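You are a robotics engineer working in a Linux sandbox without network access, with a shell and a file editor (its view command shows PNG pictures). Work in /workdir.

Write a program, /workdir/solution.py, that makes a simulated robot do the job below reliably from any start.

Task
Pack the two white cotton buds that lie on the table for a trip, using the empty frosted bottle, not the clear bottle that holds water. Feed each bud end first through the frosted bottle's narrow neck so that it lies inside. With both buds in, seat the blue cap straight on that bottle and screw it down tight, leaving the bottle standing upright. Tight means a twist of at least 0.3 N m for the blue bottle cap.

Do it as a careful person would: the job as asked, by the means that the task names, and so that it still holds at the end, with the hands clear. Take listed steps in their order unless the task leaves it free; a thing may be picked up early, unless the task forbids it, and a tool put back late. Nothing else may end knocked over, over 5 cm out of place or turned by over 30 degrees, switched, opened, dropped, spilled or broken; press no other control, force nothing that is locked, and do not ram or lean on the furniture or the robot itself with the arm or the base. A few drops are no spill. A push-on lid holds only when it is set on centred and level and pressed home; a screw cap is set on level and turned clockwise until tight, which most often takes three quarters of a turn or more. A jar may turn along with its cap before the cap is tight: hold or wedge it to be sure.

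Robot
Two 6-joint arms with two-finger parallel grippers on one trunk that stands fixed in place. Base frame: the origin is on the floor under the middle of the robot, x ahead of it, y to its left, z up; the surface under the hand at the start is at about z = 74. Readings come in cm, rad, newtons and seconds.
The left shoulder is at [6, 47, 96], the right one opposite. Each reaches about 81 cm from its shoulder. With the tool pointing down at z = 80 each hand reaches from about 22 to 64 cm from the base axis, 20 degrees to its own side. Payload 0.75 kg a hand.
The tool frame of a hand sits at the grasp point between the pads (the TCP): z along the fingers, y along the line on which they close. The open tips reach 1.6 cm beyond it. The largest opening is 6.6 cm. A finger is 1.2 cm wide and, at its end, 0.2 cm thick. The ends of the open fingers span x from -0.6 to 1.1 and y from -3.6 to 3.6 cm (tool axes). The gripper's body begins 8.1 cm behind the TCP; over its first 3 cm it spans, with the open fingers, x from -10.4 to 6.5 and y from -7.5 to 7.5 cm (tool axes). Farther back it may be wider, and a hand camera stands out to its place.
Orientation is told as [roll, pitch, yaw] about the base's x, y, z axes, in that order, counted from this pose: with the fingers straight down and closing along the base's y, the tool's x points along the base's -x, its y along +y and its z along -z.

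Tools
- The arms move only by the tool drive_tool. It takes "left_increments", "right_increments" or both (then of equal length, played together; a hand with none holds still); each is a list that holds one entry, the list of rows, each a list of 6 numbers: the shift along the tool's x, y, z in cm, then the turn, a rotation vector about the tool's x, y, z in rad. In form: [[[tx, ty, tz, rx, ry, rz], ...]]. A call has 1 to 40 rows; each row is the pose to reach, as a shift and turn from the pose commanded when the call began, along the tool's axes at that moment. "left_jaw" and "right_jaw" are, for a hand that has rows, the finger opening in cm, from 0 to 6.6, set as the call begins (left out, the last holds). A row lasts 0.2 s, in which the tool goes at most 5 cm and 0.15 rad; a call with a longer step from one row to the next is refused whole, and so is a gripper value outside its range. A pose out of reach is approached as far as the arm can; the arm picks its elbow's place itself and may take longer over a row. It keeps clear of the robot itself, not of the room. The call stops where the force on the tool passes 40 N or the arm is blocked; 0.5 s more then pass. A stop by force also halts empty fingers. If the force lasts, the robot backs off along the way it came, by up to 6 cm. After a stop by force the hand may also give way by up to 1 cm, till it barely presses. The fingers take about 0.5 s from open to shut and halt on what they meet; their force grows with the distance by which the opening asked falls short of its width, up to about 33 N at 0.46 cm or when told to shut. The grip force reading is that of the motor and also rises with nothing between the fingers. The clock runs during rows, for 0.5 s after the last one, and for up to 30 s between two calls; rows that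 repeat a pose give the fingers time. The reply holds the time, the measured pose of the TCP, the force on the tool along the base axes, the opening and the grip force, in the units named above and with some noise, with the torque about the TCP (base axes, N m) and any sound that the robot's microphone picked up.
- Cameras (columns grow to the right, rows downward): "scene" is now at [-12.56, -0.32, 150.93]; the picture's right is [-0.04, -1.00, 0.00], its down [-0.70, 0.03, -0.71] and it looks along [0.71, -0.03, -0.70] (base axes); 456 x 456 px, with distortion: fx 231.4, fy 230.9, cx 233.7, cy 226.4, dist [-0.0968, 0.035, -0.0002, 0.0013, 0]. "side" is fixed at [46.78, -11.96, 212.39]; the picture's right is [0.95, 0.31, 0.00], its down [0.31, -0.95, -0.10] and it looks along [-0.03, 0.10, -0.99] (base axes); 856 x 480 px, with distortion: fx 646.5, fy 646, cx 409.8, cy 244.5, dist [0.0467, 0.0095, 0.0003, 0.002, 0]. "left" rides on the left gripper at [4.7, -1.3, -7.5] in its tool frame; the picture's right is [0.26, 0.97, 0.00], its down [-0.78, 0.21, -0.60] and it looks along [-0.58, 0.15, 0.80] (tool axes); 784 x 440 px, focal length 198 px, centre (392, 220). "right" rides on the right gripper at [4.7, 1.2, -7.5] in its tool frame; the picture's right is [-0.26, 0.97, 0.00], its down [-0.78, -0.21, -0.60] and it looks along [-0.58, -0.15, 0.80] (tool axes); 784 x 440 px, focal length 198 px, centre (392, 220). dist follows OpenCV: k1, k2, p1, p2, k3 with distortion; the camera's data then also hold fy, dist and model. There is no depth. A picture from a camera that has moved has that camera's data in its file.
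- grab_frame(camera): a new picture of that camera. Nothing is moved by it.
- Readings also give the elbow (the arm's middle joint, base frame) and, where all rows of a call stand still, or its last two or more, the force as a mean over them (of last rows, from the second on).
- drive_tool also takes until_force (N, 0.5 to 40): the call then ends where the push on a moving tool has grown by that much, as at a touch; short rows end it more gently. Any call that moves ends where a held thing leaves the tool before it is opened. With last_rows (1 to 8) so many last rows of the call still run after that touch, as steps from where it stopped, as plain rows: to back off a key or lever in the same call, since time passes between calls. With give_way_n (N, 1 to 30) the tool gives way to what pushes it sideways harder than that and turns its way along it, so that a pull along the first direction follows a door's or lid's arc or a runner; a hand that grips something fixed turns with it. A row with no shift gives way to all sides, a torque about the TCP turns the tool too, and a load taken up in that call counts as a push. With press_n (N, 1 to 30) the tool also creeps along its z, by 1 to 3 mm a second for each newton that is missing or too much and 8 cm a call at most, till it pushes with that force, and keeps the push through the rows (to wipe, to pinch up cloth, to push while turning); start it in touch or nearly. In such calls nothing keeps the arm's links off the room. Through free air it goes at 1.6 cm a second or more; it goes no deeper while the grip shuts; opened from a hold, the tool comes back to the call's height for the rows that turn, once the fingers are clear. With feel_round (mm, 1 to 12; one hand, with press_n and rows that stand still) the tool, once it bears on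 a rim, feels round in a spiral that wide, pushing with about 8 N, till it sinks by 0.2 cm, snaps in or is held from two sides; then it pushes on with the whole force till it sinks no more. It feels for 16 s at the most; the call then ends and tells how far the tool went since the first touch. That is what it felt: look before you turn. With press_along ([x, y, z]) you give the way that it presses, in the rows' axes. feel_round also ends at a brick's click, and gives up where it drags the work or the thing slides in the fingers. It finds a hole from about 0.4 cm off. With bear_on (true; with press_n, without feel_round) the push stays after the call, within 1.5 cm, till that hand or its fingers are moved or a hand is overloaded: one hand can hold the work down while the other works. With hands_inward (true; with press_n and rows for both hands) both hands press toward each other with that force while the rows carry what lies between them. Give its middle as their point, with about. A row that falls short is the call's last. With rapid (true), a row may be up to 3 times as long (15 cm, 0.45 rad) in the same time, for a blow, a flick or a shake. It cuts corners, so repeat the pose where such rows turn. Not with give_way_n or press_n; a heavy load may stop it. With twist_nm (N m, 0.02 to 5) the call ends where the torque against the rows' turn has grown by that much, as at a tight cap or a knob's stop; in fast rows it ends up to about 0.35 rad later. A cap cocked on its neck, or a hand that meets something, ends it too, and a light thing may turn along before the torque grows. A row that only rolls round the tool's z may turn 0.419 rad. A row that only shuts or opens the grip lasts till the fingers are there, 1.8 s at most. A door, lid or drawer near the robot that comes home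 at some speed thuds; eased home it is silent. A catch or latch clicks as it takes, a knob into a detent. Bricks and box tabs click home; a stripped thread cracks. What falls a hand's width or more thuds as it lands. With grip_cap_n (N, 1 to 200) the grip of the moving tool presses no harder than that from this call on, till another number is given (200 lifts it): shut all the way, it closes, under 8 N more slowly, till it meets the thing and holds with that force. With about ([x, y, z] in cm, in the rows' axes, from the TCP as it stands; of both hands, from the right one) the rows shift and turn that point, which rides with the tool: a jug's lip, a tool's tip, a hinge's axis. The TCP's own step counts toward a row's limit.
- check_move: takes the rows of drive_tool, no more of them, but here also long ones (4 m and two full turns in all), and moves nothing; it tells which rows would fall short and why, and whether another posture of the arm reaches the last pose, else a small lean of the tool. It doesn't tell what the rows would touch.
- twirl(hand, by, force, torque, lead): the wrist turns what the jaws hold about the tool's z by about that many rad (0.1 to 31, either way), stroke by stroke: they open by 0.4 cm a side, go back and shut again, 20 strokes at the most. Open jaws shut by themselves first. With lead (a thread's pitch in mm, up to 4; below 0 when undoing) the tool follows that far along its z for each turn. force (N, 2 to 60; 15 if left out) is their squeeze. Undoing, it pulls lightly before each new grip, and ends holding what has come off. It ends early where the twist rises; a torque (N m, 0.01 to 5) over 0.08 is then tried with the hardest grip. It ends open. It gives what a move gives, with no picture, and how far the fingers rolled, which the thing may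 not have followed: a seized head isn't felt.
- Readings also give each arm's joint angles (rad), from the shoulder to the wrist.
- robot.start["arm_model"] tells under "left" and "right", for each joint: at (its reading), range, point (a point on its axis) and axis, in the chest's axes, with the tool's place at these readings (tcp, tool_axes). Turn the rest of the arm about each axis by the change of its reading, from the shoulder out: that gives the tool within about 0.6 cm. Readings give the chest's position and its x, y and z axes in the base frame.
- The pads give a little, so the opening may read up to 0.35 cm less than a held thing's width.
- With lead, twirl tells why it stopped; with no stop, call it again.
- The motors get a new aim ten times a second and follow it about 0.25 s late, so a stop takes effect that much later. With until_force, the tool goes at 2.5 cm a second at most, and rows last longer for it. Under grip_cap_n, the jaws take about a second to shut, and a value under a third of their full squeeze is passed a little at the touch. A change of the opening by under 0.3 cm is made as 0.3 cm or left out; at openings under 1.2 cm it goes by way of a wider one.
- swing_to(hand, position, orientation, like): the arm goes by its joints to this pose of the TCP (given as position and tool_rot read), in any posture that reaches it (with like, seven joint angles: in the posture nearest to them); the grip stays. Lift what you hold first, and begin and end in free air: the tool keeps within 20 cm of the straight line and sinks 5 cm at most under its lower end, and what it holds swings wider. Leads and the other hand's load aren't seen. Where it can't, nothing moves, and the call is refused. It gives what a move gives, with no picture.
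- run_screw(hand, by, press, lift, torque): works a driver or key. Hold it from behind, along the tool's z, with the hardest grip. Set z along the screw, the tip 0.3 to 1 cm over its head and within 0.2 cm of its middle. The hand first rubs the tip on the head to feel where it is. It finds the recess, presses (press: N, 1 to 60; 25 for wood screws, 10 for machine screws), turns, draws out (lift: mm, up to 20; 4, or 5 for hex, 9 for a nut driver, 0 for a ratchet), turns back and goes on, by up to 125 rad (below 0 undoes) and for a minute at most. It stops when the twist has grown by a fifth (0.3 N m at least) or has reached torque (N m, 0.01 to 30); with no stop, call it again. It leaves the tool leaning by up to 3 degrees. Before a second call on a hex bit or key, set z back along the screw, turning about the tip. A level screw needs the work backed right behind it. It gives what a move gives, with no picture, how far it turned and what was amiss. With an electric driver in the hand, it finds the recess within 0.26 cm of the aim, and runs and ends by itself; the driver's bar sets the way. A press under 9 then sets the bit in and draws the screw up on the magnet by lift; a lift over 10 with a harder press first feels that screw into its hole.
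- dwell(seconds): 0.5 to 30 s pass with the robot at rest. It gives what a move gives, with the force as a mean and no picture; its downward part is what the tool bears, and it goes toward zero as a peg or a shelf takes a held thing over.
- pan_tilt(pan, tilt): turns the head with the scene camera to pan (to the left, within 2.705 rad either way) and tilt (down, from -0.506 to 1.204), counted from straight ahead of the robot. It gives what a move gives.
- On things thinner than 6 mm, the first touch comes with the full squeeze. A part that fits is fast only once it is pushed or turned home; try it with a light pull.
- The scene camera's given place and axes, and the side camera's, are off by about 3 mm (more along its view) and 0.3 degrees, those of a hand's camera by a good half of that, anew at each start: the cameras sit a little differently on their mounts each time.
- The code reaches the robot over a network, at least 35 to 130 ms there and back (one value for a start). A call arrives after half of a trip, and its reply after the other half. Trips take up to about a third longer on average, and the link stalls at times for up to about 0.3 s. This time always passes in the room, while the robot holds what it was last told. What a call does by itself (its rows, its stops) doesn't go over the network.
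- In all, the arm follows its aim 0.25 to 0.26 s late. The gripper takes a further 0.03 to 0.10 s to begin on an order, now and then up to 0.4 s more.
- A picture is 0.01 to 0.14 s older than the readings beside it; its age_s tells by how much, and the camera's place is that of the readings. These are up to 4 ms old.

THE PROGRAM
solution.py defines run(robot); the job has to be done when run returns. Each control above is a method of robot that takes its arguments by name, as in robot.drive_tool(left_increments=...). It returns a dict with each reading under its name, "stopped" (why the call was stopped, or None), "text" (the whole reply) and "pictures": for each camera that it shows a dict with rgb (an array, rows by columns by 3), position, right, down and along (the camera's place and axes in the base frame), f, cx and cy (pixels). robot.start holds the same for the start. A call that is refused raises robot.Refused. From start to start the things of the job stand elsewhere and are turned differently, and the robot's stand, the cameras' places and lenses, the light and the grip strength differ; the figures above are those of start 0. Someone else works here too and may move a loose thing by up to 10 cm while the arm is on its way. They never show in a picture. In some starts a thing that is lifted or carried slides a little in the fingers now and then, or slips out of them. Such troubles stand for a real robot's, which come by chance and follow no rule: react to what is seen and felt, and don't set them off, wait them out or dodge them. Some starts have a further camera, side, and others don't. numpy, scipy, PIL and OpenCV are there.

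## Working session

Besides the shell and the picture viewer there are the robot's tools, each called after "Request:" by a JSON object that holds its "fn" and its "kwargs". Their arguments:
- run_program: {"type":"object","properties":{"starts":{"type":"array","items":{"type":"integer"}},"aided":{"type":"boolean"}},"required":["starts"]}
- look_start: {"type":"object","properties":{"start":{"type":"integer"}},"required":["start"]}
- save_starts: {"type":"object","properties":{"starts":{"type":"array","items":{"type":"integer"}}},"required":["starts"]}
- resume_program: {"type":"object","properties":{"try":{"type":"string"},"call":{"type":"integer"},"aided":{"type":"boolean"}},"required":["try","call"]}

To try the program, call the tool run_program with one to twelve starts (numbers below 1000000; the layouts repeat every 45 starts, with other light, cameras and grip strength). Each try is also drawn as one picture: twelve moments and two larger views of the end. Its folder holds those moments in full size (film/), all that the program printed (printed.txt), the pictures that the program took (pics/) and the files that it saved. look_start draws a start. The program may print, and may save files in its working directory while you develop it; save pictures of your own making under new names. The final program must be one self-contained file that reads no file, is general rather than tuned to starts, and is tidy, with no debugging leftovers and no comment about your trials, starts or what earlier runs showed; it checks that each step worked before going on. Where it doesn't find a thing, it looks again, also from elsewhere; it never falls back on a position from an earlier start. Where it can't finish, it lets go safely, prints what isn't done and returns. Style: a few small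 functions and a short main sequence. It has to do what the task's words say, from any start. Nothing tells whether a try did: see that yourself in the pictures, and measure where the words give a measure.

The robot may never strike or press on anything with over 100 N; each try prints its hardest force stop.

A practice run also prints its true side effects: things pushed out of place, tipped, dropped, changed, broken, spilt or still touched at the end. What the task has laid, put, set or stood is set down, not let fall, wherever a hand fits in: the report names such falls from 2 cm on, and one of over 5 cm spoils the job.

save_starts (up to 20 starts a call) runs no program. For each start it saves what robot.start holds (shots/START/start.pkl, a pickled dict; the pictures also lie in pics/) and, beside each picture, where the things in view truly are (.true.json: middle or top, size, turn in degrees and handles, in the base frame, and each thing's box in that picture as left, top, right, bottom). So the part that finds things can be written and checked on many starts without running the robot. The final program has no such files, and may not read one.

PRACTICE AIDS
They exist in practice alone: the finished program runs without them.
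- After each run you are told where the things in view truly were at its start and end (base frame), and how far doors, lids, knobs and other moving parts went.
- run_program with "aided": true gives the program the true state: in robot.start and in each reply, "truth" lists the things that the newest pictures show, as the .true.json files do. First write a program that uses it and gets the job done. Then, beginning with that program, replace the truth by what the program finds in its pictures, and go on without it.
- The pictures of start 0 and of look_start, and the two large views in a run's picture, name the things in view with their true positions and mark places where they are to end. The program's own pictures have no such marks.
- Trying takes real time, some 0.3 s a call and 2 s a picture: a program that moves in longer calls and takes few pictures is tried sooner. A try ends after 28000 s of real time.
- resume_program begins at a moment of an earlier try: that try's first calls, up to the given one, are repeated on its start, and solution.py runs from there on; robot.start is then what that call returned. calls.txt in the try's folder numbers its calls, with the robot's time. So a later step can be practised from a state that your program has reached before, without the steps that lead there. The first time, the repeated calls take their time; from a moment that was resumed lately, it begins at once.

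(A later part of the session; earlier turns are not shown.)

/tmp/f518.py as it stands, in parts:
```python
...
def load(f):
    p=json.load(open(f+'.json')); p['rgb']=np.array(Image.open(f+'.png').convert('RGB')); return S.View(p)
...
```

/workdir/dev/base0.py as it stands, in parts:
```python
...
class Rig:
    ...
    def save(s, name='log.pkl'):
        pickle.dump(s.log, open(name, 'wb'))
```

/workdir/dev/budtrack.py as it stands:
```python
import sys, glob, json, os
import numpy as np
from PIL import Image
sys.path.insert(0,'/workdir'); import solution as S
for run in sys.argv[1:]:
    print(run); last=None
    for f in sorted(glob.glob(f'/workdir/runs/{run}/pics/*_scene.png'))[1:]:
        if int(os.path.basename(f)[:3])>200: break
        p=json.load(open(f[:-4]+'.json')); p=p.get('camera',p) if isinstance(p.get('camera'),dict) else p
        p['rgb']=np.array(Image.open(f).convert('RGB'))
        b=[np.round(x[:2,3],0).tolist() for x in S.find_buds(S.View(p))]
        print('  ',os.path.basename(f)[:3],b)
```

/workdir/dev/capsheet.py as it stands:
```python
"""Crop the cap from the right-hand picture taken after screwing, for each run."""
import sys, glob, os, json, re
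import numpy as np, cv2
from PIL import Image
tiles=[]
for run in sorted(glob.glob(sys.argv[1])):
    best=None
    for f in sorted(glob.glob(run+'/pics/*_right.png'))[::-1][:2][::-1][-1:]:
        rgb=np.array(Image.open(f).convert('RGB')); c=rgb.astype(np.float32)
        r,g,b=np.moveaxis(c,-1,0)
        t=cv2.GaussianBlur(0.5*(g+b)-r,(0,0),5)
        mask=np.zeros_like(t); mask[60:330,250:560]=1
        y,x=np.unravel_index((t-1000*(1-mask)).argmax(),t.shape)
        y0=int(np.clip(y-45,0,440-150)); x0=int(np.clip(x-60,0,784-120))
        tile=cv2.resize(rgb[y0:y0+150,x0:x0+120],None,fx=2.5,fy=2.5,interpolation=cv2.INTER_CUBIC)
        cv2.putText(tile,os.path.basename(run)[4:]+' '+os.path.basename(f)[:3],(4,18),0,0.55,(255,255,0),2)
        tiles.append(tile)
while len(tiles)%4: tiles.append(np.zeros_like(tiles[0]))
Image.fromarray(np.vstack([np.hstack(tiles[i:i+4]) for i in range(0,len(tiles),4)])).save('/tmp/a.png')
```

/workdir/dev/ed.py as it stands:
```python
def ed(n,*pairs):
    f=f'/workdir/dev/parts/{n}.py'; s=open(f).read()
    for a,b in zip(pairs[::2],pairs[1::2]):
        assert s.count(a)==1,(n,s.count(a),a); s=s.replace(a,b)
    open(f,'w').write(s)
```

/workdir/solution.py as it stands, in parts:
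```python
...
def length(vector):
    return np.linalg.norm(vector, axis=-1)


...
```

View /tmp/f.png

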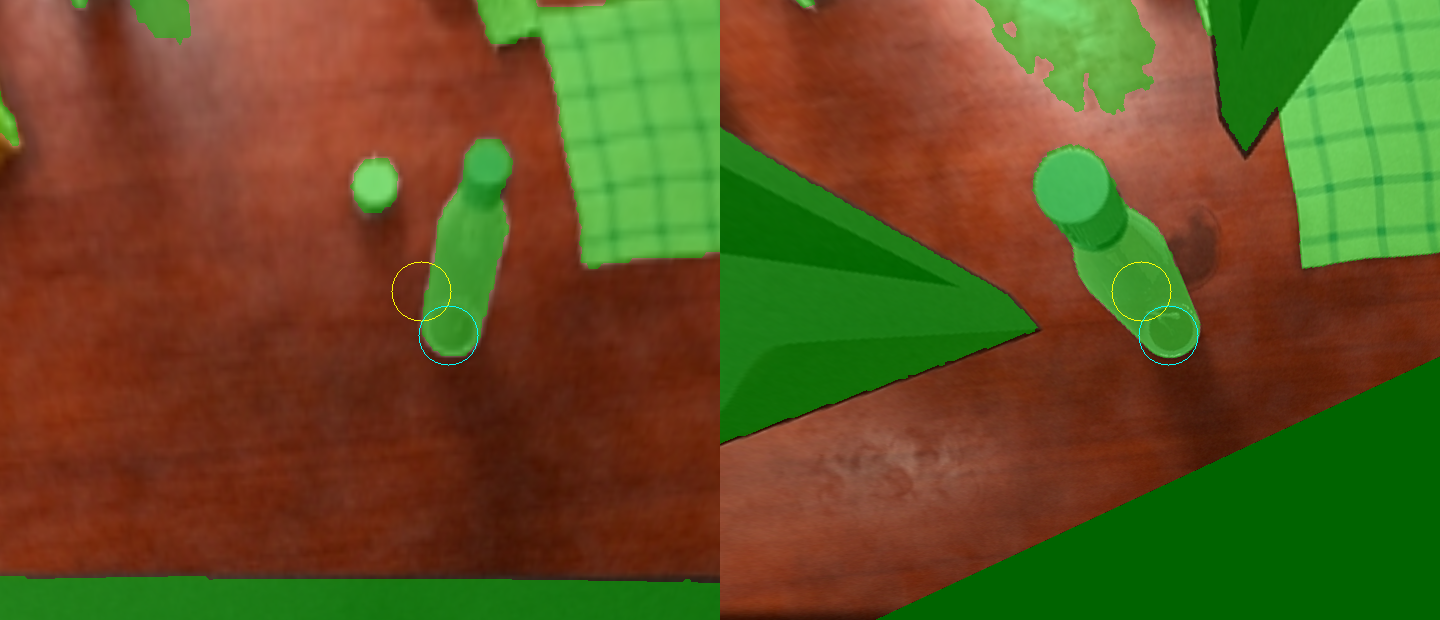

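Request:
{"fn": "run_program", "kwargs": {"starts": [524,525,526,527,528,529,530,531,532,533,534,535]}}

```text
start 524: the program ran to its end; ended at 500 s after 287 calls; force stops 0; side effects: none; picture: runs/032_start524/film.png
truly, at the start (base frame, cm): cotton bud middle [29.7, 6.1, 74.2], turned -33.0 degrees; frosted bottle middle [44.7, 1.6, 82.1], turned 112.0 degrees; cotton bud middle [44.7, 20.2, 74.2], turned 150.0 degrees; blue bottle cap middle [40.0, -7.8, 74.8], turned -180.0 degrees
truly, at the end (base frame, cm): cotton bud middle [43.4, 1.1, 77.9], turned -159.0 degrees; frosted bottle middle [44.6, 1.7, 82.1], turned 113.0 degrees; cotton bud middle [44.2, 0.9, 77.8], turned 42.0 degrees; used battery box middle [53.0, -60.5, 76.2], turned -180.0 degrees; battery middle [55.5, -51.0, 74.5], turned 90.0 degrees; battery middle [58.0, -51.0, 74.5], turned -100.0 degrees
truly, parts that move: wipe pack lid turns from 0 (shut) to 150 (open) degrees: -0 at the start, -0 to -0 on the way, -0 at the end
Both buds are in the bottle and the cap is tight.

start 525: the program ran to its end; ended at 495 s after 276 calls; force stops 0; side effects: none; picture: runs/032_start525/film.png
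truly, at the start (base frame, cm): cotton bud middle [32.5, 18.4, 74.2], turned 127.0 degrees; frosted bottle middle [50.9, 2.4, 82.1], turned -169.0 degrees; cotton bud middle [45.0, 35.7, 74.2], turned -14.0 degrees; blue bottle cap middle [35.0, -3.3, 74.8], turned 180.0 degrees; wipe pack lid middle [64.5, 36.5, 79.0], turned to -0.0 degrees (shut 0.0, open 150.0); wet wipe pack middle [64.5, 36.5, 76.6], turned 112.0 degrees
truly, at the end (base frame, cm): cotton bud middle [50.3, 3.7, 77.8], turned -70.0 degrees; frosted bottle middle [50.8, 2.8, 82.1], turned -155.0 degrees; cotton bud middle [50.6, 2.6, 77.2], turned 141.0 degrees; battery middle [50.5, -56.0, 74.5], turned 90.0 degrees; battery middle [53.0, -56.0, 74.5], turned -100.0 degrees; used battery box middle [48.0, -65.5, 76.2], turned 180.0 degrees
truly, parts that move: wipe pack lid turns from 0 (shut) to 150 (open) degrees: -0 at the start, -0 to -0 on the way, -0 at the end
the fingers did not shut on the bud
Both buds are in the bottle and the cap is tight.

start 526: the program ran to its end; ended at 471 s after 264 calls; force stops 0; side effects: none; picture: runs/032_start526/film.png
truly, at the start (base frame, cm): cotton bud middle [35.0, -0.1, 74.2], turned 124.0 degrees; frosted bottle middle [48.1, 8.2, 82.1], turned -152.0 degrees; cotton bud middle [42.9, 28.5, 74.2], turned 28.0 degrees; blue bottle cap middle [31.1, -13.0, 74.8], turned 180.0 degrees
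truly, at the end (base frame, cm): cotton bud middle [49.0, 9.7, 78.0], turned 66.0 degrees; frosted bottle middle [48.0, 8.6, 82.1], turned -124.0 degrees; cotton bud middle [46.8, 9.4, 78.0], turned 131.0 degrees
truly, parts that move: wipe pack lid turns from 0 (shut) to 150 (open) degrees: -0 at the start, -0 to -0 on the way, -0 at the end
Both buds are in the bottle and the cap is tight.

start 527: the program ran to its end; ended at 510 s after 277 calls; force stops 0; side effects: none; picture: runs/032_start527/film.png
truly, at the start (base frame, cm): cotton bud middle [30.8, 22.3, 74.2], turned 77.0 degrees; frosted bottle middle [43.7, 2.5, 82.1], turned 59.0 degrees; cotton bud middle [40.9, 33.0, 74.2], turned -93.0 degrees; blue bottle cap middle [35.0, -2.6, 74.8], turned 180.0 degrees
truly, at the end (base frame, cm): cotton bud middle [43.6, 2.7, 77.1], turned -11.0 degrees; frosted bottle middle [43.6, 2.7, 82.1], turned 79.0 degrees; cotton bud middle [43.9, 1.1, 78.0], turned -85.0 degrees; used battery box middle [48.0, -55.5, 76.2], turned 180.0 degrees; battery middle [50.5, -46.0, 74.5], turned 90.0 degrees; battery middle [53.0, -46.0, 74.5], turned -100.0 degrees
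truly, parts that move: wipe pack lid turns from 0 (shut) to 150 (open) degrees: -0 at the start, -0 to -0 on the way, -0 at the end
the fingers did not shut on the bud
Both buds are in the bottle and the cap is tight.

start 528: the program ran to its end; ended at 447 s after 247 calls; force stops 0; side effects: none; picture: runs/032_start528/film.png
truly, at the start (base frame, cm): cotton bud middle [35.8, 17.0, 74.2], turned 91.0 degrees; frosted bottle middle [40.8, 7.2, 82.1], turned -180.0 degrees; cotton bud middle [39.3, 26.9, 74.2], turned 150.0 degrees; blue bottle cap middle [31.5, -8.0, 74.8], turned 180.0 degrees; white bottle cap middle [56.5, 7.0, 74.8], turned 180.0 degrees
truly, at the end (base frame, cm): cotton bud middle [39.7, 8.0, 78.0], turned -39.0 degrees; frosted bottle middle [40.8, 7.2, 82.1], turned -158.0 degrees; cotton bud middle [39.9, 7.3, 77.8], turned -8.0 degrees; used battery box middle [48.0, -55.5, 76.2], turned 180.0 degrees; battery middle [50.5, -46.0, 74.5], turned 90.0 degrees; battery middle [53.0, -46.0, 74.5], turned -100.0 degrees
truly, parts that move: wipe pack lid turns from 0 (shut) to 150 (open) degrees: -0 at the start, -0 to -0 on the way, -0 at the end
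Both buds are in the bottle and the cap is tight.

start 529: the program ran to its end; ended at 469 s after 268 calls; force stops 0; side effects: none; picture: runs/032_start529/film.png
truly, at the start (base frame, cm): cotton bud middle [50.4, 24.0, 74.2], turned -47.0 degrees; frosted bottle middle [51.8, 8.0, 82.1], turned -171.0 degrees; cotton bud middle [32.8, 35.4, 74.2], turned 24.0 degrees; blue bottle cap middle [35.0, -0.7, 74.8], turned 180.0 degrees; white bottle cap middle [60.0, 14.3, 74.8], turned 180.0 degrees
truly, at the end (base frame, cm): cotton bud middle [53.0, 7.4, 77.7], turned -38.0 degrees; frosted bottle middle [52.2, 7.9, 82.1], turned -156.0 degrees; cotton bud middle [53.6, 7.7, 78.0], turned -1.0 degrees; battery middle [50.5, -51.0, 74.5], turned 90.0 degrees; used battery box middle [48.0, -60.5, 76.2], turned 180.0 degrees; battery middle [53.0, -51.0, 74.5], turned -100.0 degrees
truly, parts that move: wipe pack lid turns from 0 (shut) to 150 (open) degrees: -0 at the start, -0 to -0 on the way, -0 at the end
Both buds are in the bottle and the cap is tight.

start 530: the program ran to its end; ended at 351 s after 200 calls; force stops 0; side effects: none; picture: runs/032_start530/film.png
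truly, at the start (base frame, cm): cotton bud middle [44.2, 9.3, 74.2], turned 97.0 degrees; frosted bottle middle [48.1, -13.3, 82.1], turned 125.0 degrees; cotton bud middle [36.6, 14.3, 74.2], turned 82.0 degrees; blue bottle cap middle [36.4, -13.0, 74.8], turned 180.0 degrees
truly, at the end (base frame, cm): cotton bud middle [47.5, -13.4, 77.9], turned 89.0 degrees; frosted bottle middle [47.5, -12.7, 82.1], turned 144.0 degrees; cotton bud middle [47.4, -14.0, 77.9], turned 83.0 degrees; blue bottle cap middle [47.5, -12.7, 89.9], turned -39.0 degrees
Both buds are in the bottle and the cap is tight.

start 531: the program ran to its end; ended at 498 s after 277 calls; force stops 0; side effects: none; picture: runs/032_start531/film.png
truly, at the start (base frame, cm): cotton bud middle [34.9, 12.2, 74.2], turned 84.0 degrees; frosted bottle middle [51.4, 10.3, 82.1], turned 87.0 degrees; cotton bud middle [33.5, 35.3, 74.2], turned 24.0 degrees; blue bottle cap middle [40.0, -1.4, 74.8], turned -180.0 degrees
truly, at the end (base frame, cm): cotton bud middle [52.0, 10.8, 77.2], turned 43.0 degrees; frosted bottle middle [51.9, 10.9, 82.1], turned 108.0 degrees; cotton bud middle [50.5, 10.5, 78.0], turned -162.0 degrees; battery middle [55.5, -56.0, 74.5], turned 90.0 degrees
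truly, parts that move: wipe pack lid turns from 0 (shut) to 150 (open) degrees: -0 at the start, -0 to -0 on the way, -0 at the end
the fingers did not shut on the bud
Both buds are in the bottle and the cap is tight.

start 532: the program ran to its end; ended at 476 s after 260 calls; force stops 0; side effects: none; picture: runs/032_start532/film.png
truly, at the start (base frame, cm): cotton bud middle [42.9, 5.4, 74.2], turned -32.0 degrees; frosted bottle middle [47.7, -3.8, 82.1], turned 27.0 degrees; cotton bud middle [29.7, 16.7, 74.2], turned 43.0 degrees; blue bottle cap middle [44.1, -16.7, 74.8], turned -135.0 degrees; white bottle cap middle [51.2, 11.6, 74.8], turned -135.0 degrees
truly, at the end (base frame, cm): cotton bud middle [46.5, -2.7, 78.0], turned -47.0 degrees; frosted bottle middle [47.5, -3.8, 82.1], turned 44.0 degrees; cotton bud middle [47.7, -3.7, 77.2], turned -72.0 degrees; wipe pack lid middle [37.5, 53.8, 79.0], turned to -0.0 degrees (shut 0.0, open 150.0); wet wipe pack middle [37.4, 53.7, 76.6], turned 157.0 degrees; steel flask middle [63.0, 52.9, 84.6], turned 105.0 degrees
truly, parts that move: wipe pack lid turns from 0 (shut) to 150 (open) degrees: -0 at the start, -0 to -0 on the way, -0 at the end
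Both buds are in the bottle and the cap is tight.

start 533: the program ran to its end; ended at 467 s after 264 calls; force stops 0; side effects: none; picture: runs/032_start533/film.png
truly, at the start (base frame, cm): cotton bud middle [31.3, 19.7, 74.2], turned 42.0 degrees; frosted bottle middle [41.2, 10.6, 82.1], turned -158.0 degrees; cotton bud middle [34.6, 40.6, 74.2], turned -121.0 degrees; wipe pack lid middle [64.5, 41.5, 79.0], turned to -0.0 degrees (shut 0.0, open 150.0)
truly, at the end (base frame, cm): cotton bud middle [40.3, 9.6, 77.9], turned -122.0 degrees; frosted bottle middle [41.0, 10.8, 82.1], turned -151.0 degrees; cotton bud middle [41.0, 9.8, 77.8], turned 88.0 degrees; battery middle [50.5, -51.0, 74.5], turned 90.0 degrees; used battery box middle [48.0, -60.5, 76.2], turned -180.0 degrees; battery middle [53.0, -51.0, 74.5], turned -100.0 degrees; blue bottle cap middle [41.0, 10.8, 89.9], turned 46.0 degrees
truly, parts that move: wipe pack lid turns from 0 (shut) to 150 (open) degrees: -0 at the start, -0 to -0 on the way, -0 at the end
Both buds are in the bottle and the cap is tight.

start 534: the program ran to its end; ended at 447 s after 242 calls; force stops 0; side effects: none; picture: runs/032_start534/film.png
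truly, at the start (base frame, cm): cotton bud middle [44.9, 8.3, 74.2], turned -68.0 degrees; frosted bottle middle [30.7, -4.0, 82.1], turned 119.0 degrees; cotton bud middle [42.7, 23.6, 74.2], turned 99.0 degrees; blue bottle cap middle [32.6, -18.0, 74.8], turned 180.0 degrees
truly, at the end (base frame, cm): cotton bud middle [29.4, -3.4, 77.9], turned -15.0 degrees; frosted bottle middle [30.6, -3.9, 82.1], turned 133.0 degrees; cotton bud middle [29.6, -4.0, 77.8], turned -8.0 degrees; battery middle [55.5, -56.0, 74.5], turned 90.0 degrees; used battery box middle [53.0, -65.5, 76.2], turned 180.0 degrees
truly, parts that move: wipe pack lid turns from 0 (shut) to 150 (open) degrees: -0 at the start, -0 to -0 on the way, -0 at the end
Both buds are in the bottle and the cap is tight.

start 535: the program ran to its end; ended at 474 s after 257 calls; force stops 0; side effects: none; picture: runs/032_start535/film.png
truly, at the start (base frame, cm): cotton bud middle [47.9, 13.4, 74.2], turned 85.0 degrees; frosted bottle middle [30.0, 13.1, 82.1], turned 30.0 degrees; cotton bud middle [45.0, 35.7, 74.2], turned -39.0 degrees; blue bottle cap middle [35.0, -2.0, 74.8], turned 180.0 degrees
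truly, at the end (base frame, cm): cotton bud middle [31.0, 13.8, 77.8], turned -117.0 degrees; frosted bottle middle [30.1, 13.1, 82.1], turned 51.0 degrees; cotton bud middle [30.5, 14.3, 77.9], turned 87.0 degrees; blue bottle cap middle [30.1, 13.1, 89.9], turned 72.0 degrees; battery middle [50.5, -56.0, 74.5], turned 90.0 degrees; used battery box middle [48.0, -65.5, 76.2], turned 180.0 degrees; battery middle [53.0, -56.0, 74.5], turned -100.0 degrees
truly, parts that move: wipe pack lid turns from 0 (shut) to 150 (open) degrees: -0 at the start, -0 to -0 on the way, -0 at the end
Both buds are in the bottle and the cap is tight.
```

```bash
cd /workdir && python dev/capsheet.py 'runs/032_start*' && python -c "
from PIL import Image
im=Image.open('/tmp/a.png'); im.resize((900,844)).save('/tmp/a2.png')"; python dev/budtrack.py 032_start525 032_start527 032_start531 | awk '{ $1=$1; print }' | uniq -f1
```

```text
032_start525
004 [[33.0, 19.0], [46.0, 36.0]]
051 [[46.0, 36.0], [33.0, 19.0]]
052 [[33.0, 19.0], [46.0, 36.0]]
053 [[46.0, 36.0], [33.0, 19.0]]
063 [[33.0, 19.0], [46.0, 36.0]]
101 [[38.0, 30.0], [33.0, 19.0]]
102 [[33.0, 19.0], [38.0, 30.0]]
145 [[38.0, 30.0]]
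190 []
032_start527
005 [[31.0, 22.0], [41.0, 33.0]]
126 [[41.0, 33.0]]
149 [[41.0, 25.0]]
191 []
032_start531
004 [[33.0, 34.0], [34.0, 11.0]]
126 [[34.0, 11.0]]
149 [[35.0, 19.0]]
194 []
```

View /tmp/a2.png

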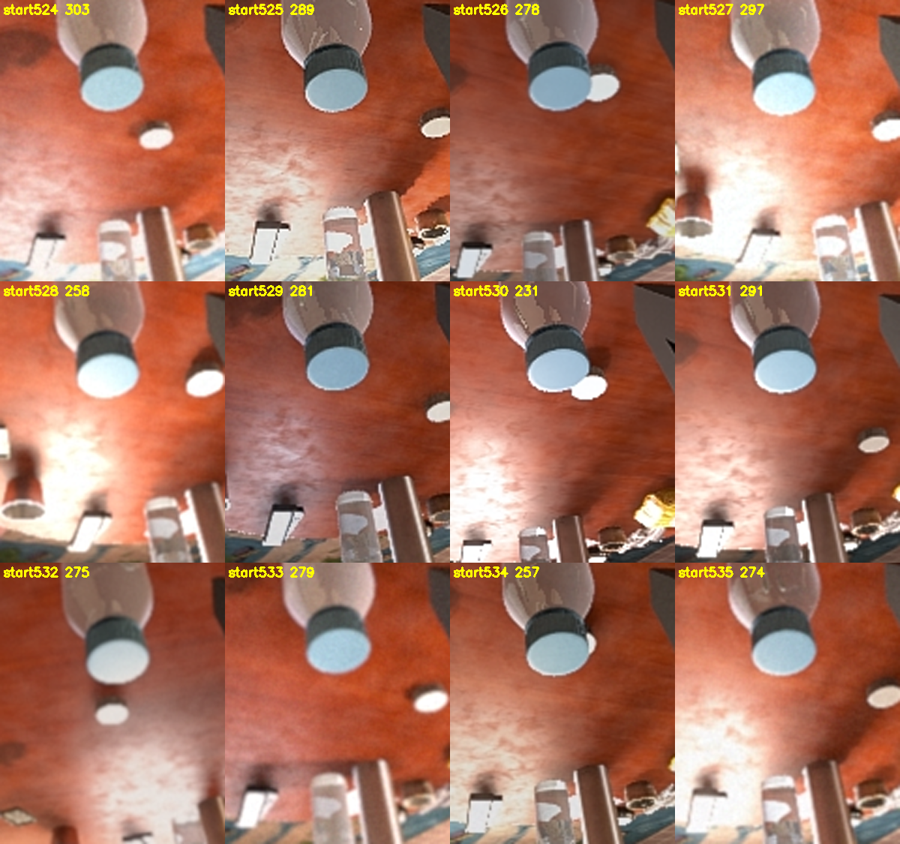

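```bash
cd /workdir/dev && cat ed.py; cat build.py | head -60; grep -n "def free_places" -A16 parts/*.py; grep -n "def seat_cap" -A26 parts/*.py | cut -c1-170
```

```text
def ed(n,*pairs):
    f=f'/workdir/dev/parts/{n}.py'; s=open(f).read()
    for a,b in zip(pairs[::2],pairs[1::2]):
        assert s.count(a)==1,(n,s.count(a),a); s=s.replace(a,b)
    open(f,'w').write(s)
import sys
s=''.join(open(f'/workdir/dev/parts/p{i}.py').read() for i in (1,2,3,4,5,6))
if 'final' in sys.argv: s=''.join(l for l in s.splitlines(True) if '# DBG' not in l)
else: s+=open('/workdir/dev/parts/dbg.py').read()
compile(s,'solution.py','exec'); open('/workdir/solution.py','w').write(s); print(len(s.splitlines()),'lines')
parts/p5.py:127:def free_places(cell, views, start, things):
parts/p5.py-128-    """Places on the table, each with the free room round it and the least room on the way there from start."""
parts/p5.py-129-    step, area = 0.5, (18, 80, -40, 32)
parts/p5.py-130-    grid, views = table_grid(step, area), [cell.without_bottle(view) for view in views]
parts/p5.py-131-    seen, wood = (np.array([v.sample(getattr(v, name), grid) > 0.5 for v in views]) for name in ("open", "wood"))
parts/p5.py-132-    free = seen.any(0) & ~(seen & ~wood).any(0) | (length(grid - start) < 4.5)
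parts/p5.py-133-    for thing in things:
parts/p5.py-134-        free &= length((grid - thing)[..., :2]) > 2.5
parts/p5.py-135-    picture("free", free * 255)  # DBG
parts/p5.py-136-    places = grid[grid[..., 0] > 25]
parts/p5.py-137-    ways = (np.linspace(start, places, 30)[..., :2] - area[::2]) / step
parts/p5.py-138-    room = ndimage.map_coordinates(ndimage.distance_transform_edt(free) * step, np.moveaxis(ways, -1, 0), order=1)
parts/p5.py-139-    return places, room[-1], room.min(0)
parts/p5.py-140-
parts/p5.py-141-
parts/p5.py-142-# ---------------------------------------------------------------- grasping and carrying
parts/p5.py-143-
parts/p5.py:513:def seat_cap(cell):
parts/p5.py-514-    """Centre the cap over the neck by the hand's camera and set it on."""
parts/p5.py-515-    arm, cell.capped = cell.right, True
parts/p5.py-516-    for _ in range(3):
parts/p5.py-517-        arm.line(over_bottle(cell, RIM + 4) @ pose([-4.7, -1.2, 0]), 2.0)
parts/p5.py-518-        view = arm.look()
parts/p5.py-519-        cell.bottle = find_bottle_below(view, cell.bottle)
parts/p5.py-520-        cap = find_held_cap(view, feel_cap(cell))
parts/p5.py-521-        arm.line(over_bottle(cell, RIM + 1.5, cap), 1.0)
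parts/p5.py-522-        for _ in range(2):
parts/p5.py-523-            arm.go(over_bottle(cell, RIM + 0.6, cap), 0.3, 0.06)
parts/p5.py-524-            cell.bottle = find_neck(arm.look(), cell.bottle, cap)
parts/p5.py-525-        if lower_cap(arm, over_bottle(cell, RIM, cap)):
parts/p5.py-526-            del cell.holding[arm]
parts/p5.py-527-            return
parts/p5.py-528-        arm.back_off(6.5)
parts/p5.py-529-    raise Trouble("the cap did not go onto the neck")
parts/p5.py-530-
parts/p5.py-531-
parts/p5.py-532-def stroke(arm):
parts/p5.py-533-    """Turn the cap clockwise as far as the wrist goes, by small steps once it resists; tells whether it is tight."""
parts/p5.py-534-    while arm.joints[5] < 2.4:
parts/p5.py-535-        room, twists = 2.5 - arm.joints[5], []
parts/p5.py-536-        if not arm.nudge(roll=room, rows=int(np.clip(room / 0.13, 2, 40)), press_n=4, twist_nm=0.3)["stopped"]:
parts/p5.py-537-            break
parts/p5.py-538-        while arm.joints[5] < 2.85 and len(twists) < 40 and (len(twists) < 6 or max(twists[-4:]) > 0.2):
parts/p5.py-539-            arm.nudge(roll=0.03, rows=2)
```

```bash
cd /workdir/dev && python build.py final >/dev/null && cmp ../solution.py final_030.py && echo "parts match final" && cat > /tmp/e.py <<'E'
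from ed import ed
ed('p5',
'''    free = seen.any(0) & ~(seen & ~wood).any(0) | (length(grid - start) < 4.5)
''',
'''    vacated = cell.home is not None and length(grid - cell.home) < 5.5      # the bottle may hide its old place
    free = (seen.any(0) | vacated) & ~(seen & ~wood).any(0) | (length(grid - start) < 4.5)
''')
E
PYTHONPATH=.:$PYTHONPATH python /tmp/e.py && python build.py; grep -n "def find_bottle_below" -A62 parts/p*.py | cut -d- -f3- | cut -c1-150
```

```text
parts match final
1477 lines
parts/p4.py:245:def find_bottle_below(view, near):
    """Where the bottle stands, from its bright outline as seen from straight above."""
    places = table_grid(0.3, around(near, 2.0)).reshape(-1, 3)
    scores = outline_scores(view, view.white, BOTTLE, places, 0.25)
    start = places[scores > scores.max() - 0.05].mean(0)
    frame, share = fit_outline(view, view.white, BOTTLE, pose(start), [0, 1], 0.1, (0.5, 0.3, 0.2))
    note("ring", start, 0, frame[:3, 3], share)  # DBG
    mark(view, "ring", carry(frame, outline(BOTTLE, view.eye - frame[:3, 3])[0]))  # DBG
    if share < 0.5:
        raise Trouble("the bottle is not seen under the hand")
    return frame[:3, 3]


def find_neck(view, bottle, cap):
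    """The same place, from the arc of the neck's blue ring that shows beside the cap held just over it."""
    middle = carry(view.tool, cap)
    view.hide(middle + outline([(z, r + 0.08) for z, r in CAP], view.eye - middle)[0])
    frame, share = fit_outline(view, view.tint, RING, pose(bottle), [0, 1], 0.03, (0.35, 0.2, 0.1))
    note("ring under", frame[:3, 3] - bottle, share)  # DBG
    mark(view, "ring", carry(frame, outline(RING, view.eye - frame[:3, 3])[0]))  # DBG
    return frame[:3, 3] if share > 0.2 else bottle
```

Request:
{"fn": "run_program", "kwargs": {"starts": [511,518]}}

```text
start 511: the program ran to its end; ended at 514 s after 289 calls; force stops 0; side effects: none; picture: runs/033_start511/film.png
truly, at the start (base frame, cm): cotton bud middle [54.4, -2.8, 74.2], turned -171.0 degrees; frosted bottle middle [68.6, -17.0, 82.1], turned 150.0 degrees; cotton bud middle [59.1, 4.9, 74.2], turned -5.0 degrees
truly, at the end (base frame, cm): cotton bud middle [68.7, -16.3, 77.6], turned 45.0 degrees; frosted bottle middle [68.5, -16.8, 82.1], turned 176.0 degrees; cotton bud middle [68.5, -17.2, 77.2], turned -175.0 degrees; battery middle [50.5, -56.0, 74.5], turned 90.0 degrees; used battery box middle [48.0, -65.5, 76.2], turned -180.0 degrees; battery middle [53.0, -56.0, 74.5], turned -100.0 degrees
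truly, parts that move: wipe pack lid turns from 0 (shut) to 150 (open) degrees: -0 at the start, -0 to -0 on the way, -0 at the end
Both buds are in the bottle and the cap is tight.

start 518: the program ran to its end; ended at 467 s after 270 calls; force stops 0; side effects: none; picture: runs/033_start518/film.png
truly, at the start (base frame, cm): cotton bud middle [33.0, -0.7, 74.2], turned 170.0 degrees; frosted bottle middle [50.8, -10.2, 82.1], turned 130.0 degrees; cotton bud middle [34.6, 22.2, 74.2], turned -114.0 degrees; blue bottle cap middle [35.0, -20.3, 74.8], turned 180.0 degrees
truly, at the end (base frame, cm): cotton bud middle [48.9, -9.5, 78.1], turned -6.0 degrees; frosted bottle middle [50.7, -9.8, 82.1], turned 142.0 degrees; cotton bud middle [50.3, -9.7, 77.2], turned -119.0 degrees; battery middle [50.5, -51.0, 74.5], turned 90.0 degrees; used battery box middle [48.0, -60.5, 76.2], turned 180.0 degrees; battery middle [53.0, -51.0, 74.5], turned -100.0 degrees
truly, parts that move: wipe pack lid turns from 0 (shut) to 150 (open) degrees: -0 at the start, -0 to -0 on the way, -0 at the end
Both buds are in the bottle and the cap is tight.
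```

```bash
cd /workdir && python - <<'E'
from PIL import Image
import numpy as np, cv2, json
tiles=[]
for n in ['249','263','272','280','348','358','364']:
    f=f'runs/030_start511/pics/{n}_right'
    im=np.array(Image.open(f+'.png').convert('RGB')); p=json.load(open(f+'.json'))
    print(n,p['position'],p['along'])
    im=cv2.resize(im[40:250,335:450],None,fx=2,fy=2,interpolation=cv2.INTER_CUBIC)
    cv2.putText(im,n,(4,18),0,0.55,(255,255,0),2)
    tiles.append(im)
Image.fromarray(np.hstack(tiles)).save('/tmp/b511.png')
E
sed -n '232,268p' runs/030_start511/calls.txt | tr '\n' ';'; echo; cd dev; ./lg 033_start511 'ring|cap|seat|lower' | tail -22 | cut -c1-170
```

```text
249 [36.36, -4.72, 103.59] [-0.6032, 0.1878, -0.7751]
263 [40.98, -6.07, 99.96] [-0.601, 0.1934, -0.7756]
272 [41.06, -6.07, 100.15] [-0.5964, 0.1987, -0.7777]
280 [36.82, -4.58, 103.62] [-0.6026, 0.1869, -0.7759]
348 [36.68, -4.66, 103.64] [-0.6035, 0.1875, -0.775]
358 [41.31, -6.2, 100.1] [-0.6001, 0.1967, -0.7754]
364 [41.32, -6.31, 100.06] [-0.6008, 0.1962, -0.775]
232 430.1 s drive_tool;233 431.5 s drive_tool;234 432.9 s drive_tool;235 434.2 s drive_tool;236 435.6 s drive_tool;237 437.0 s drive_tool;238 438.1 s dwell;239 438.1 s grab_frame;240 441.2 s drive_tool;241 444.8 s drive_tool;242 446.9 s drive_tool;243 447.7 s swing_to;244 450.1 s drive_tool;245 451.2 s dwell;246 451.3 s grab_frame;247 453.8 s drive_tool;248 457.2 s drive_tool;249 459.3 s drive_tool;250 460.1 s swing_to;251 461.9 s drive_tool;252 463.5 s drive_tool;253 466.1 s drive_tool;254 468.9 s drive_tool;255 474.4 s drive_tool;256 475.2 s swing_to;257 481.6 s drive_tool;258 485.4 s drive_tool;259 487.6 s drive_tool;260 488.6 s drive_tool;261 491.2 s drive_tool;262 494.8 s drive_tool;263 496.5 s swing_to;264 496.6 s grab_frame;265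 500.7 s drive_tool;266 501.8 s dwell;267 501.8 s grab_frame;268 504.1 s swing_to;
 50.5 #45 cap? [ 54.8 -17.6 74. ] [ 55.08 -17.69 74. ] 1.0 0.103
 295.2 #171 cap? [ 54.8 -17.6 74. ] [ 55.08 -17.7 74. ] 1.0 0.125
 304.6 #176 cap? [ 54.68 -17.5 74. ] [ 55.12 -17.65 74. ] 1.0 0.182
 307.8 #179 cap? [ 54.72 -17.45 74. ] [ 55.13 -17.68 74. ] 1.0 0.178
 321.2 #187 cap grip 3.43 32.8 [0.08 0.07 0.24]
 364.6 #208 ring [37.48 -3.8 74. ] 0 [37.38 -3.81 74. ] 1.0
 375.0 #214 held cap [-0.34 0.06 -0. ] 0.618
 388.6 #224 ring under [ 0.04 -0.11 0. ] 0.415
 399.6 #233 ring under [ 0.02 -0.04 0. ] 0.362
 461.3 #264 cap on? 0.435 14.532 0.957
```

View /tmp/b511.png

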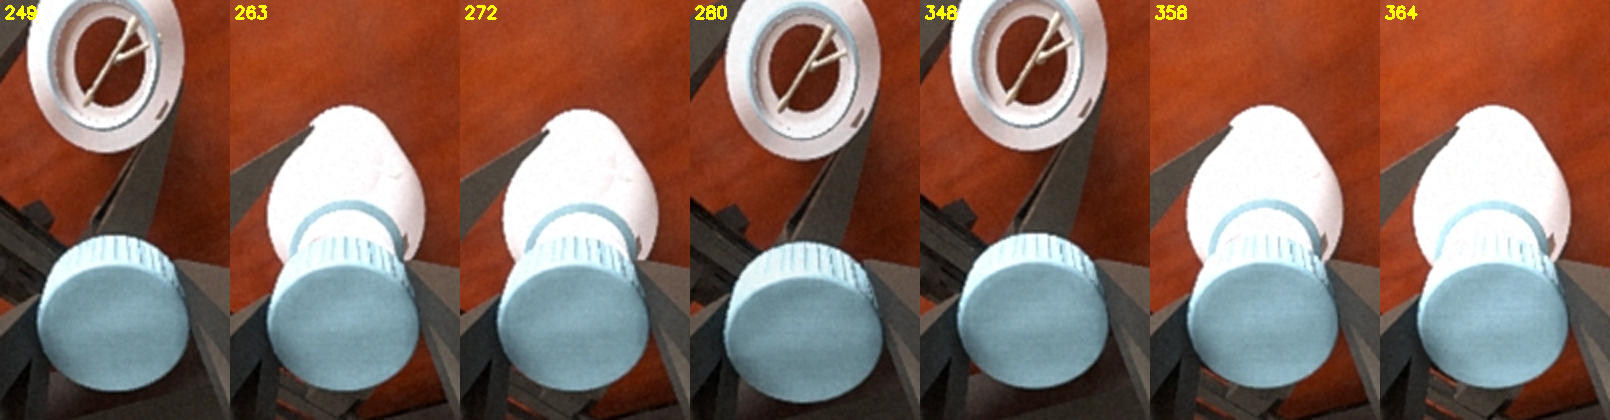

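```bash
cd /workdir/dev && cat > /tmp/e.py <<'E'
from ed import ed
ed('p5','length(grid - cell.home) < 5.5      #','length(grid - cell.home) < 5.0      #')
E
PYTHONPATH=.:$PYTHONPATH python /tmp/e.py && python build.py final && cp ../solution.py final_034.py && rm -rf parts_034 && cp -r parts parts_034 && diff final_030.py final_034.py; cd .. ; grep -nE "DBG|open\(|truth|pickle|\.save|imwrite" solution.py; awk 'length>120' solution.py | wc -l
```

```text
1392 lines
917c917,918
<     free = seen.any(0) & ~(seen & ~wood).any(0) | (length(grid - start) < 4.5)
---
>     vacated = cell.home is not None and length(grid - cell.home) < 5.0      # the bottle may hide its old place
>     free = (seen.any(0) | vacated) & ~(seen & ~wood).any(0) | (length(grid - start) < 4.5)
4
```

Request:
{"fn": "run_program", "kwargs": {"starts": [536,537,538,539,540,541,542,543,544,545,546,547]}}

```text
start 536: the program ran to its end; ended at 501 s after 275 calls; force stops 0; side effects: none; picture: runs/034_start536/film.png
truly, at the start (base frame, cm): cotton bud middle [29.4, 6.3, 74.2], turned 40.0 degrees; frosted bottle middle [49.2, -3.0, 82.1], turned -69.0 degrees; cotton bud middle [26.3, 16.5, 74.2], turned -151.0 degrees; blue bottle cap middle [31.5, -18.0, 74.8], turned -180.0 degrees; white bottle cap middle [56.5, -3.0, 74.8], turned -180.0 degrees
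truly, at the end (base frame, cm): cotton bud middle [48.9, -2.3, 77.9], turned -110.0 degrees; frosted bottle middle [48.5, -3.6, 82.1], turned -49.0 degrees; cotton bud middle [47.4, -2.5, 78.0], turned -55.0 degrees; battery middle [50.5, -56.0, 74.5], turned 90.0 degrees; battery middle [53.0, -56.0, 74.5], turned -100.0 degrees; used battery box middle [48.0, -65.5, 76.2], turned -180.0 degrees
truly, parts that move: wipe pack lid turns from 0 (shut) to 150 (open) degrees: -0 at the start, -0 to -0 on the way, -0 at the end
the fingers did not shut on the bud
Both buds are in the bottle and the cap is tight.

start 537: the program ran to its end; ended at 507 s after 289 calls; force stops 0; side effects: none; picture: runs/034_start537/film.png
truly, at the start (base frame, cm): cotton bud middle [40.0, -7.3, 74.2], turned -125.0 degrees; frosted bottle middle [31.5, -13.9, 82.1], turned 6.0 degrees; cotton bud middle [25.3, 1.0, 74.2], turned 158.0 degrees; blue bottle cap middle [35.0, -31.2, 74.8], turned -180.0 degrees
truly, at the end (base frame, cm): cotton bud middle [31.1, -13.7, 77.2], turned 38.0 degrees; frosted bottle middle [31.4, -14.1, 82.1], turned 17.0 degrees; cotton bud middle [31.6, -15.0, 77.8], turned 112.0 degrees; blue bottle cap middle [31.4, -14.1, 89.9], turned 172.0 degrees; battery middle [50.5, -56.0, 74.5], turned 90.0 degrees; battery middle [53.0, -56.0, 74.5], turned -100.0 degrees; used battery box middle [48.0, -65.5, 76.2], turned -180.0 degrees
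truly, parts that move: wipe pack lid turns from 0 (shut) to 150 (open) degrees: -0 at the start, -0 to -0 on the way, -0 at the end
the fingers did not shut on the bud
Both buds are in the bottle and the cap is tight.

start 538: the program ran to its end; ended at 358 s after 199 calls; force stops 0; side effects: none; picture: runs/034_start538/film.png
truly, at the start (base frame, cm): cotton bud middle [27.4, 7.1, 74.2], turned 72.0 degrees; frosted bottle middle [38.0, -14.6, 82.1], turned -100.0 degrees; cotton bud middle [26.3, 17.1, 74.2], turned 0.0 degrees; blue bottle cap middle [26.5, -13.0, 74.8], turned 180.0 degrees; white bottle cap middle [51.5, 2.0, 74.8], turned 180.0 degrees
truly, at the end (base frame, cm): cotton bud middle [37.6, -13.9, 77.2], turned 137.0 degrees; frosted bottle middle [37.9, -13.5, 82.1], turned -83.0 degrees; cotton bud middle [37.2, -13.4, 77.2], turned -98.0 degrees; blue bottle cap middle [37.9, -13.5, 89.9], turned -104.0 degrees; used battery box middle [53.0, -60.5, 76.2], turned 180.0 degrees; battery middle [55.5, -51.0, 74.5], turned 90.0 degrees; battery middle [58.0, -51.0, 74.5], turned -100.0 degrees
truly, parts that move: wipe pack lid turns from 0 (shut) to 150 (open) degrees: -0 at the start, -0 to -0 on the way, -0 at the end
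Both buds are in the bottle and the cap is tight.

start 539: the program ran to its end; ended at 505 s after 284 calls; force stops 0; side effects: none; picture: runs/034_start539/film.png
truly, at the start (base frame, cm): cotton bud middle [32.4, 11.3, 74.2], turned -124.0 degrees; frosted bottle middle [41.8, -3.6, 82.1], turned 19.0 degrees; cotton bud middle [40.4, 27.7, 74.2], turned -146.0 degrees; blue bottle cap middle [35.0, -12.5, 74.8], turned 180.0 degrees
truly, at the end (base frame, cm): cotton bud middle [42.5, -2.4, 77.9], turned 67.0 degrees; frosted bottle middle [41.6, -3.2, 82.1], turned 54.0 degrees; cotton bud middle [41.6, -3.2, 77.1], turned 114.0 degrees; battery middle [50.5, -56.0, 74.5], turned 90.0 degrees; battery middle [53.0, -56.0, 74.5], turned -100.0 degrees; used battery box middle [48.0, -65.5, 76.2], turned 180.0 degrees
truly, parts that move: wipe pack lid turns from 0 (shut) to 150 (open) degrees: -0 at the start, -0 to -0 on the way, -0 at the end
the fingers did not shut on the bud
Both buds are in the bottle and the cap is tight.

start 540: the program ran to its end; ended at 537 s after 298 calls; force stops 0; side effects: none; picture: runs/034_start540/film.png
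truly, at the start (base frame, cm): cotton bud middle [48.7, -3.8, 74.2], turned 92.0 degrees; frosted bottle middle [62.5, -16.5, 82.1], turned -78.0 degrees; cotton bud middle [53.5, 16.1, 74.2], turned 40.0 degrees; blue bottle cap middle [50.8, -18.0, 74.8], turned 180.0 degrees
truly, at the end (base frame, cm): cotton bud middle [62.8, -17.1, 77.2], turned 159.0 degrees; frosted bottle middle [62.9, -16.8, 82.1], turned -67.0 degrees; cotton bud middle [62.0, -15.8, 78.0], turned 129.0 degrees; battery middle [50.5, -56.0, 74.5], turned 90.0 degrees; battery middle [53.0, -56.0, 74.5], turned -100.0 degrees; used battery box middle [48.0, -65.5, 76.2], turned 180.0 degrees
truly, parts that move: wipe pack lid turns from 0 (shut) to 150 (open) degrees: -0 at the start, -0 to -0 on the way, -0 at the end
the left arm fell short: stopped in row 12 (left hand): the held thing left the tool
Both buds are in the bottle and the cap is tight.

start 541: the program ran to its end; ended at 576 s after 312 calls; force stops 0; side effects: none; picture: runs/034_start541/film.png
truly, at the start (base frame, cm): cotton bud middle [54.5, -0.5, 74.2], turned 122.0 degrees; frosted bottle middle [49.0, -9.7, 82.1], turned -31.0 degrees; cotton bud middle [58.2, 8.7, 74.2], turned -145.0 degrees; blue bottle cap middle [53.4, -18.0, 74.8], turned 180.0 degrees
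truly, at the end (base frame, cm): cotton bud middle [49.8, -8.9, 77.9], turned 36.0 degrees; frosted bottle middle [49.1, -9.7, 82.1], turned -16.0 degrees; cotton bud middle [50.4, -9.5, 77.9], turned 20.0 degrees; battery middle [50.5, -56.0, 74.5], turned 90.0 degrees; battery middle [53.0, -56.0, 74.5], turned -100.0 degrees; used battery box middle [48.0, -65.5, 76.2], turned 180.0 degrees
truly, parts that move: wipe pack lid turns from 0 (shut) to 150 (open) degrees: -0 at the start, -0 to -0 on the way, -0 at the end
the fingers did not shut on the bud
Both buds are in the bottle and the cap is tight.

start 542: the program ran to its end; ended at 535 s after 287 calls; force stops 0; side effects: none; picture: runs/034_start542/film.png
truly, at the start (base frame, cm): cotton bud middle [42.1, 10.6, 74.2], turned 109.0 degrees; frosted bottle middle [54.3, 4.9, 82.1], turned -162.0 degrees; cotton bud middle [63.4, 27.8, 74.2], turned -83.0 degrees; blue bottle cap middle [49.7, -8.0, 74.8], turned 180.0 degrees
truly, at the end (base frame, cm): cotton bud middle [53.0, 5.4, 77.9], turned -68.0 degrees; frosted bottle middle [53.9, 4.4, 82.1], turned -156.0 degrees; cotton bud middle [54.9, 3.8, 77.9], turned 155.0 degrees; used battery box middle [48.0, -55.5, 76.2], turned 180.0 degrees; battery middle [50.5, -46.0, 74.5], turned 90.0 degrees; battery middle [53.0, -46.0, 74.5], turned -100.0 degrees; wipe pack lid middle [64.5, 46.5, 79.0], turned to -0.0 degrees (shut 0.0, open 150.0)
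truly, parts that move: wipe pack lid turns from 0 (shut) to 150 (open) degrees: -0 at the start, -0 to -0 on the way, -0 at the end
the thing to pick is not where it was seen
no hand gets at the thing to pick
Both buds are in the bottle and the cap is tight.

start 543: the program ran to its end; ended at 577 s after 323 calls; force stops 0; side effects: none; picture: runs/034_start543/film.png
truly, at the start (base frame, cm): cotton bud middle [45.0, -4.3, 74.2], turned 40.0 degrees; frosted bottle middle [55.9, -2.8, 82.1], turned 80.0 degrees; cotton bud middle [31.8, 18.3, 74.2], turned 93.0 degrees; blue bottle cap middle [40.0, -14.3, 74.8], turned -180.0 degrees
truly, at the end (base frame, cm): cotton bud middle [55.7, -4.1, 77.9], turned 107.0 degrees; frosted bottle middle [55.4, -2.9, 82.1], turned 92.0 degrees; cotton bud middle [55.4, -2.9, 77.1], turned 123.0 degrees; used battery box middle [53.0, -55.5, 76.2], turned -180.0 degrees; battery middle [55.5, -46.0, 74.5], turned 90.0 degrees; battery middle [58.0, -46.0, 74.5], turned -100.0 degrees
truly, parts that move: wipe pack lid turns from 0 (shut) to 150 (open) degrees: -0 at the start, -0 to -0 on the way, -0 at the end
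the thing to pick is not where it was seen
the thing to pick is not where it was seen
Both buds are in the bottle and the cap is tight.

start 544: the program ran to its end; ended at 399 s after 233 calls; force stops 0; side effects: none; picture: runs/034_start544/film.png
truly, at the start (base frame, cm): cotton bud middle [46.2, 15.2, 74.2], turned 118.0 degrees; frosted bottle middle [40.0, -15.4, 82.1], turned 55.0 degrees; cotton bud middle [30.8, 20.7, 74.2], turned 158.0 degrees; blue bottle cap middle [31.2, -13.0, 74.8], turned 180.0 degrees; white bottle cap middle [56.2, 2.0, 74.8], turned 180.0 degrees
truly, at the end (base frame, cm): cotton bud middle [39.7, -14.7, 77.1], turned 72.0 degrees; frosted bottle middle [39.7, -14.7, 82.1], turned 72.0 degrees; cotton bud middle [38.7, -15.6, 77.9], turned 41.0 degrees; blue bottle cap middle [39.7, -14.7, 89.9], turned 47.0 degrees; used battery box middle [53.0, -60.5, 76.2], turned 180.0 degrees; battery middle [55.5, -51.0, 74.5], turned 90.0 degrees; battery middle [58.0, -51.0, 74.5], turned -100.0 degrees
truly, parts that move: wipe pack lid turns from 0 (shut) to 150 (open) degrees: -0 at the start, -0 to -0 on the way, -0 at the end
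Both buds are in the bottle and the cap is tight.

start 545: the program ran to its end; ended at 498 s after 276 calls; force stops 0; side effects: none; picture: runs/034_start545/film.png
truly, at the start (base frame, cm): cotton bud middle [49.2, 19.2, 74.2], turned 78.0 degrees; frosted bottle middle [52.8, 1.4, 82.1], turned -171.0 degrees; cotton bud middle [48.8, 28.3, 74.2], turned 142.0 degrees; blue bottle cap middle [35.0, -3.4, 74.8], turned 180.0 degrees
truly, at the end (base frame, cm): cotton bud middle [53.8, 0.6, 77.9], turned 141.0 degrees; frosted bottle middle [52.9, 1.6, 82.1], turned -163.0 degrees; cotton bud middle [53.4, 0.2, 77.9], turned 144.0 degrees; battery middle [50.5, -51.0, 74.5], turned 90.0 degrees; used battery box middle [48.0, -60.5, 76.2], turned 180.0 degrees; battery middle [53.0, -51.0, 74.5], turned -100.0 degrees
truly, parts that move: wipe pack lid turns from 0 (shut) to 150 (open) degrees: -0 at the start, -0 to -0 on the way, -0 at the end
the fingers did not shut on the bud
Both buds are in the bottle and the cap is tight.

start 546: the program ran to its end; ended at 515 s after 269 calls; force stops 0; side effects: none; picture: runs/034_start546/film.png
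truly, at the start (base frame, cm): cotton bud middle [39.9, 10.3, 74.2], turned -44.0 degrees; frosted bottle middle [51.4, 7.5, 82.1], turned -56.0 degrees; cotton bud middle [29.2, 18.2, 74.2], turned 129.0 degrees; blue bottle cap middle [36.9, -13.0, 74.8], turned 180.0 degrees
truly, at the end (base frame, cm): cotton bud middle [51.4, 7.5, 77.2], turned -128.0 degrees; frosted bottle middle [51.3, 7.7, 82.1], turned -34.0 degrees; cotton bud middle [51.5, 8.1, 77.2], turned 153.0 degrees
truly, parts that move: wipe pack lid turns from 0 (shut) to 150 (open) degrees: -0 at the start, -0 to -0 on the way, -0 at the end
the fingers did not shut on the bud
Both buds are in the bottle and the cap is tight.

start 547: the program ran to its end; ended at 488 s after 263 calls; force stops 0; side effects: none; picture: runs/034_start547/film.png
truly, at the start (base frame, cm): cotton bud middle [48.2, -2.4, 74.2], turned -111.0 degrees; frosted bottle middle [48.8, -16.6, 82.1], turned 141.0 degrees; cotton bud middle [35.9, 11.9, 74.2], turned -59.0 degrees; blue bottle cap middle [35.0, -26.0, 74.8], turned 180.0 degrees
truly, at the end (base frame, cm): cotton bud middle [49.4, -18.8, 78.0], turned -67.0 degrees; frosted bottle middle [48.7, -17.2, 82.1], turned 141.0 degrees; cotton bud middle [48.6, -17.4, 77.2], turned 165.0 degrees; blue bottle cap middle [48.7, -17.2, 89.9], turned 50.0 degrees; battery middle [50.5, -51.0, 74.5], turned 90.0 degrees; used battery box middle [48.0, -60.5, 76.2], turned 180.0 degrees; battery middle [53.0, -51.0, 74.5], turned -100.0 degrees
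truly, parts that move: wipe pack lid turns from 0 (shut) to 150 (open) degrees: -0 at the start, -0 to -0 on the way, -0 at the end
Both buds are in the bottle and the cap is tight.
```

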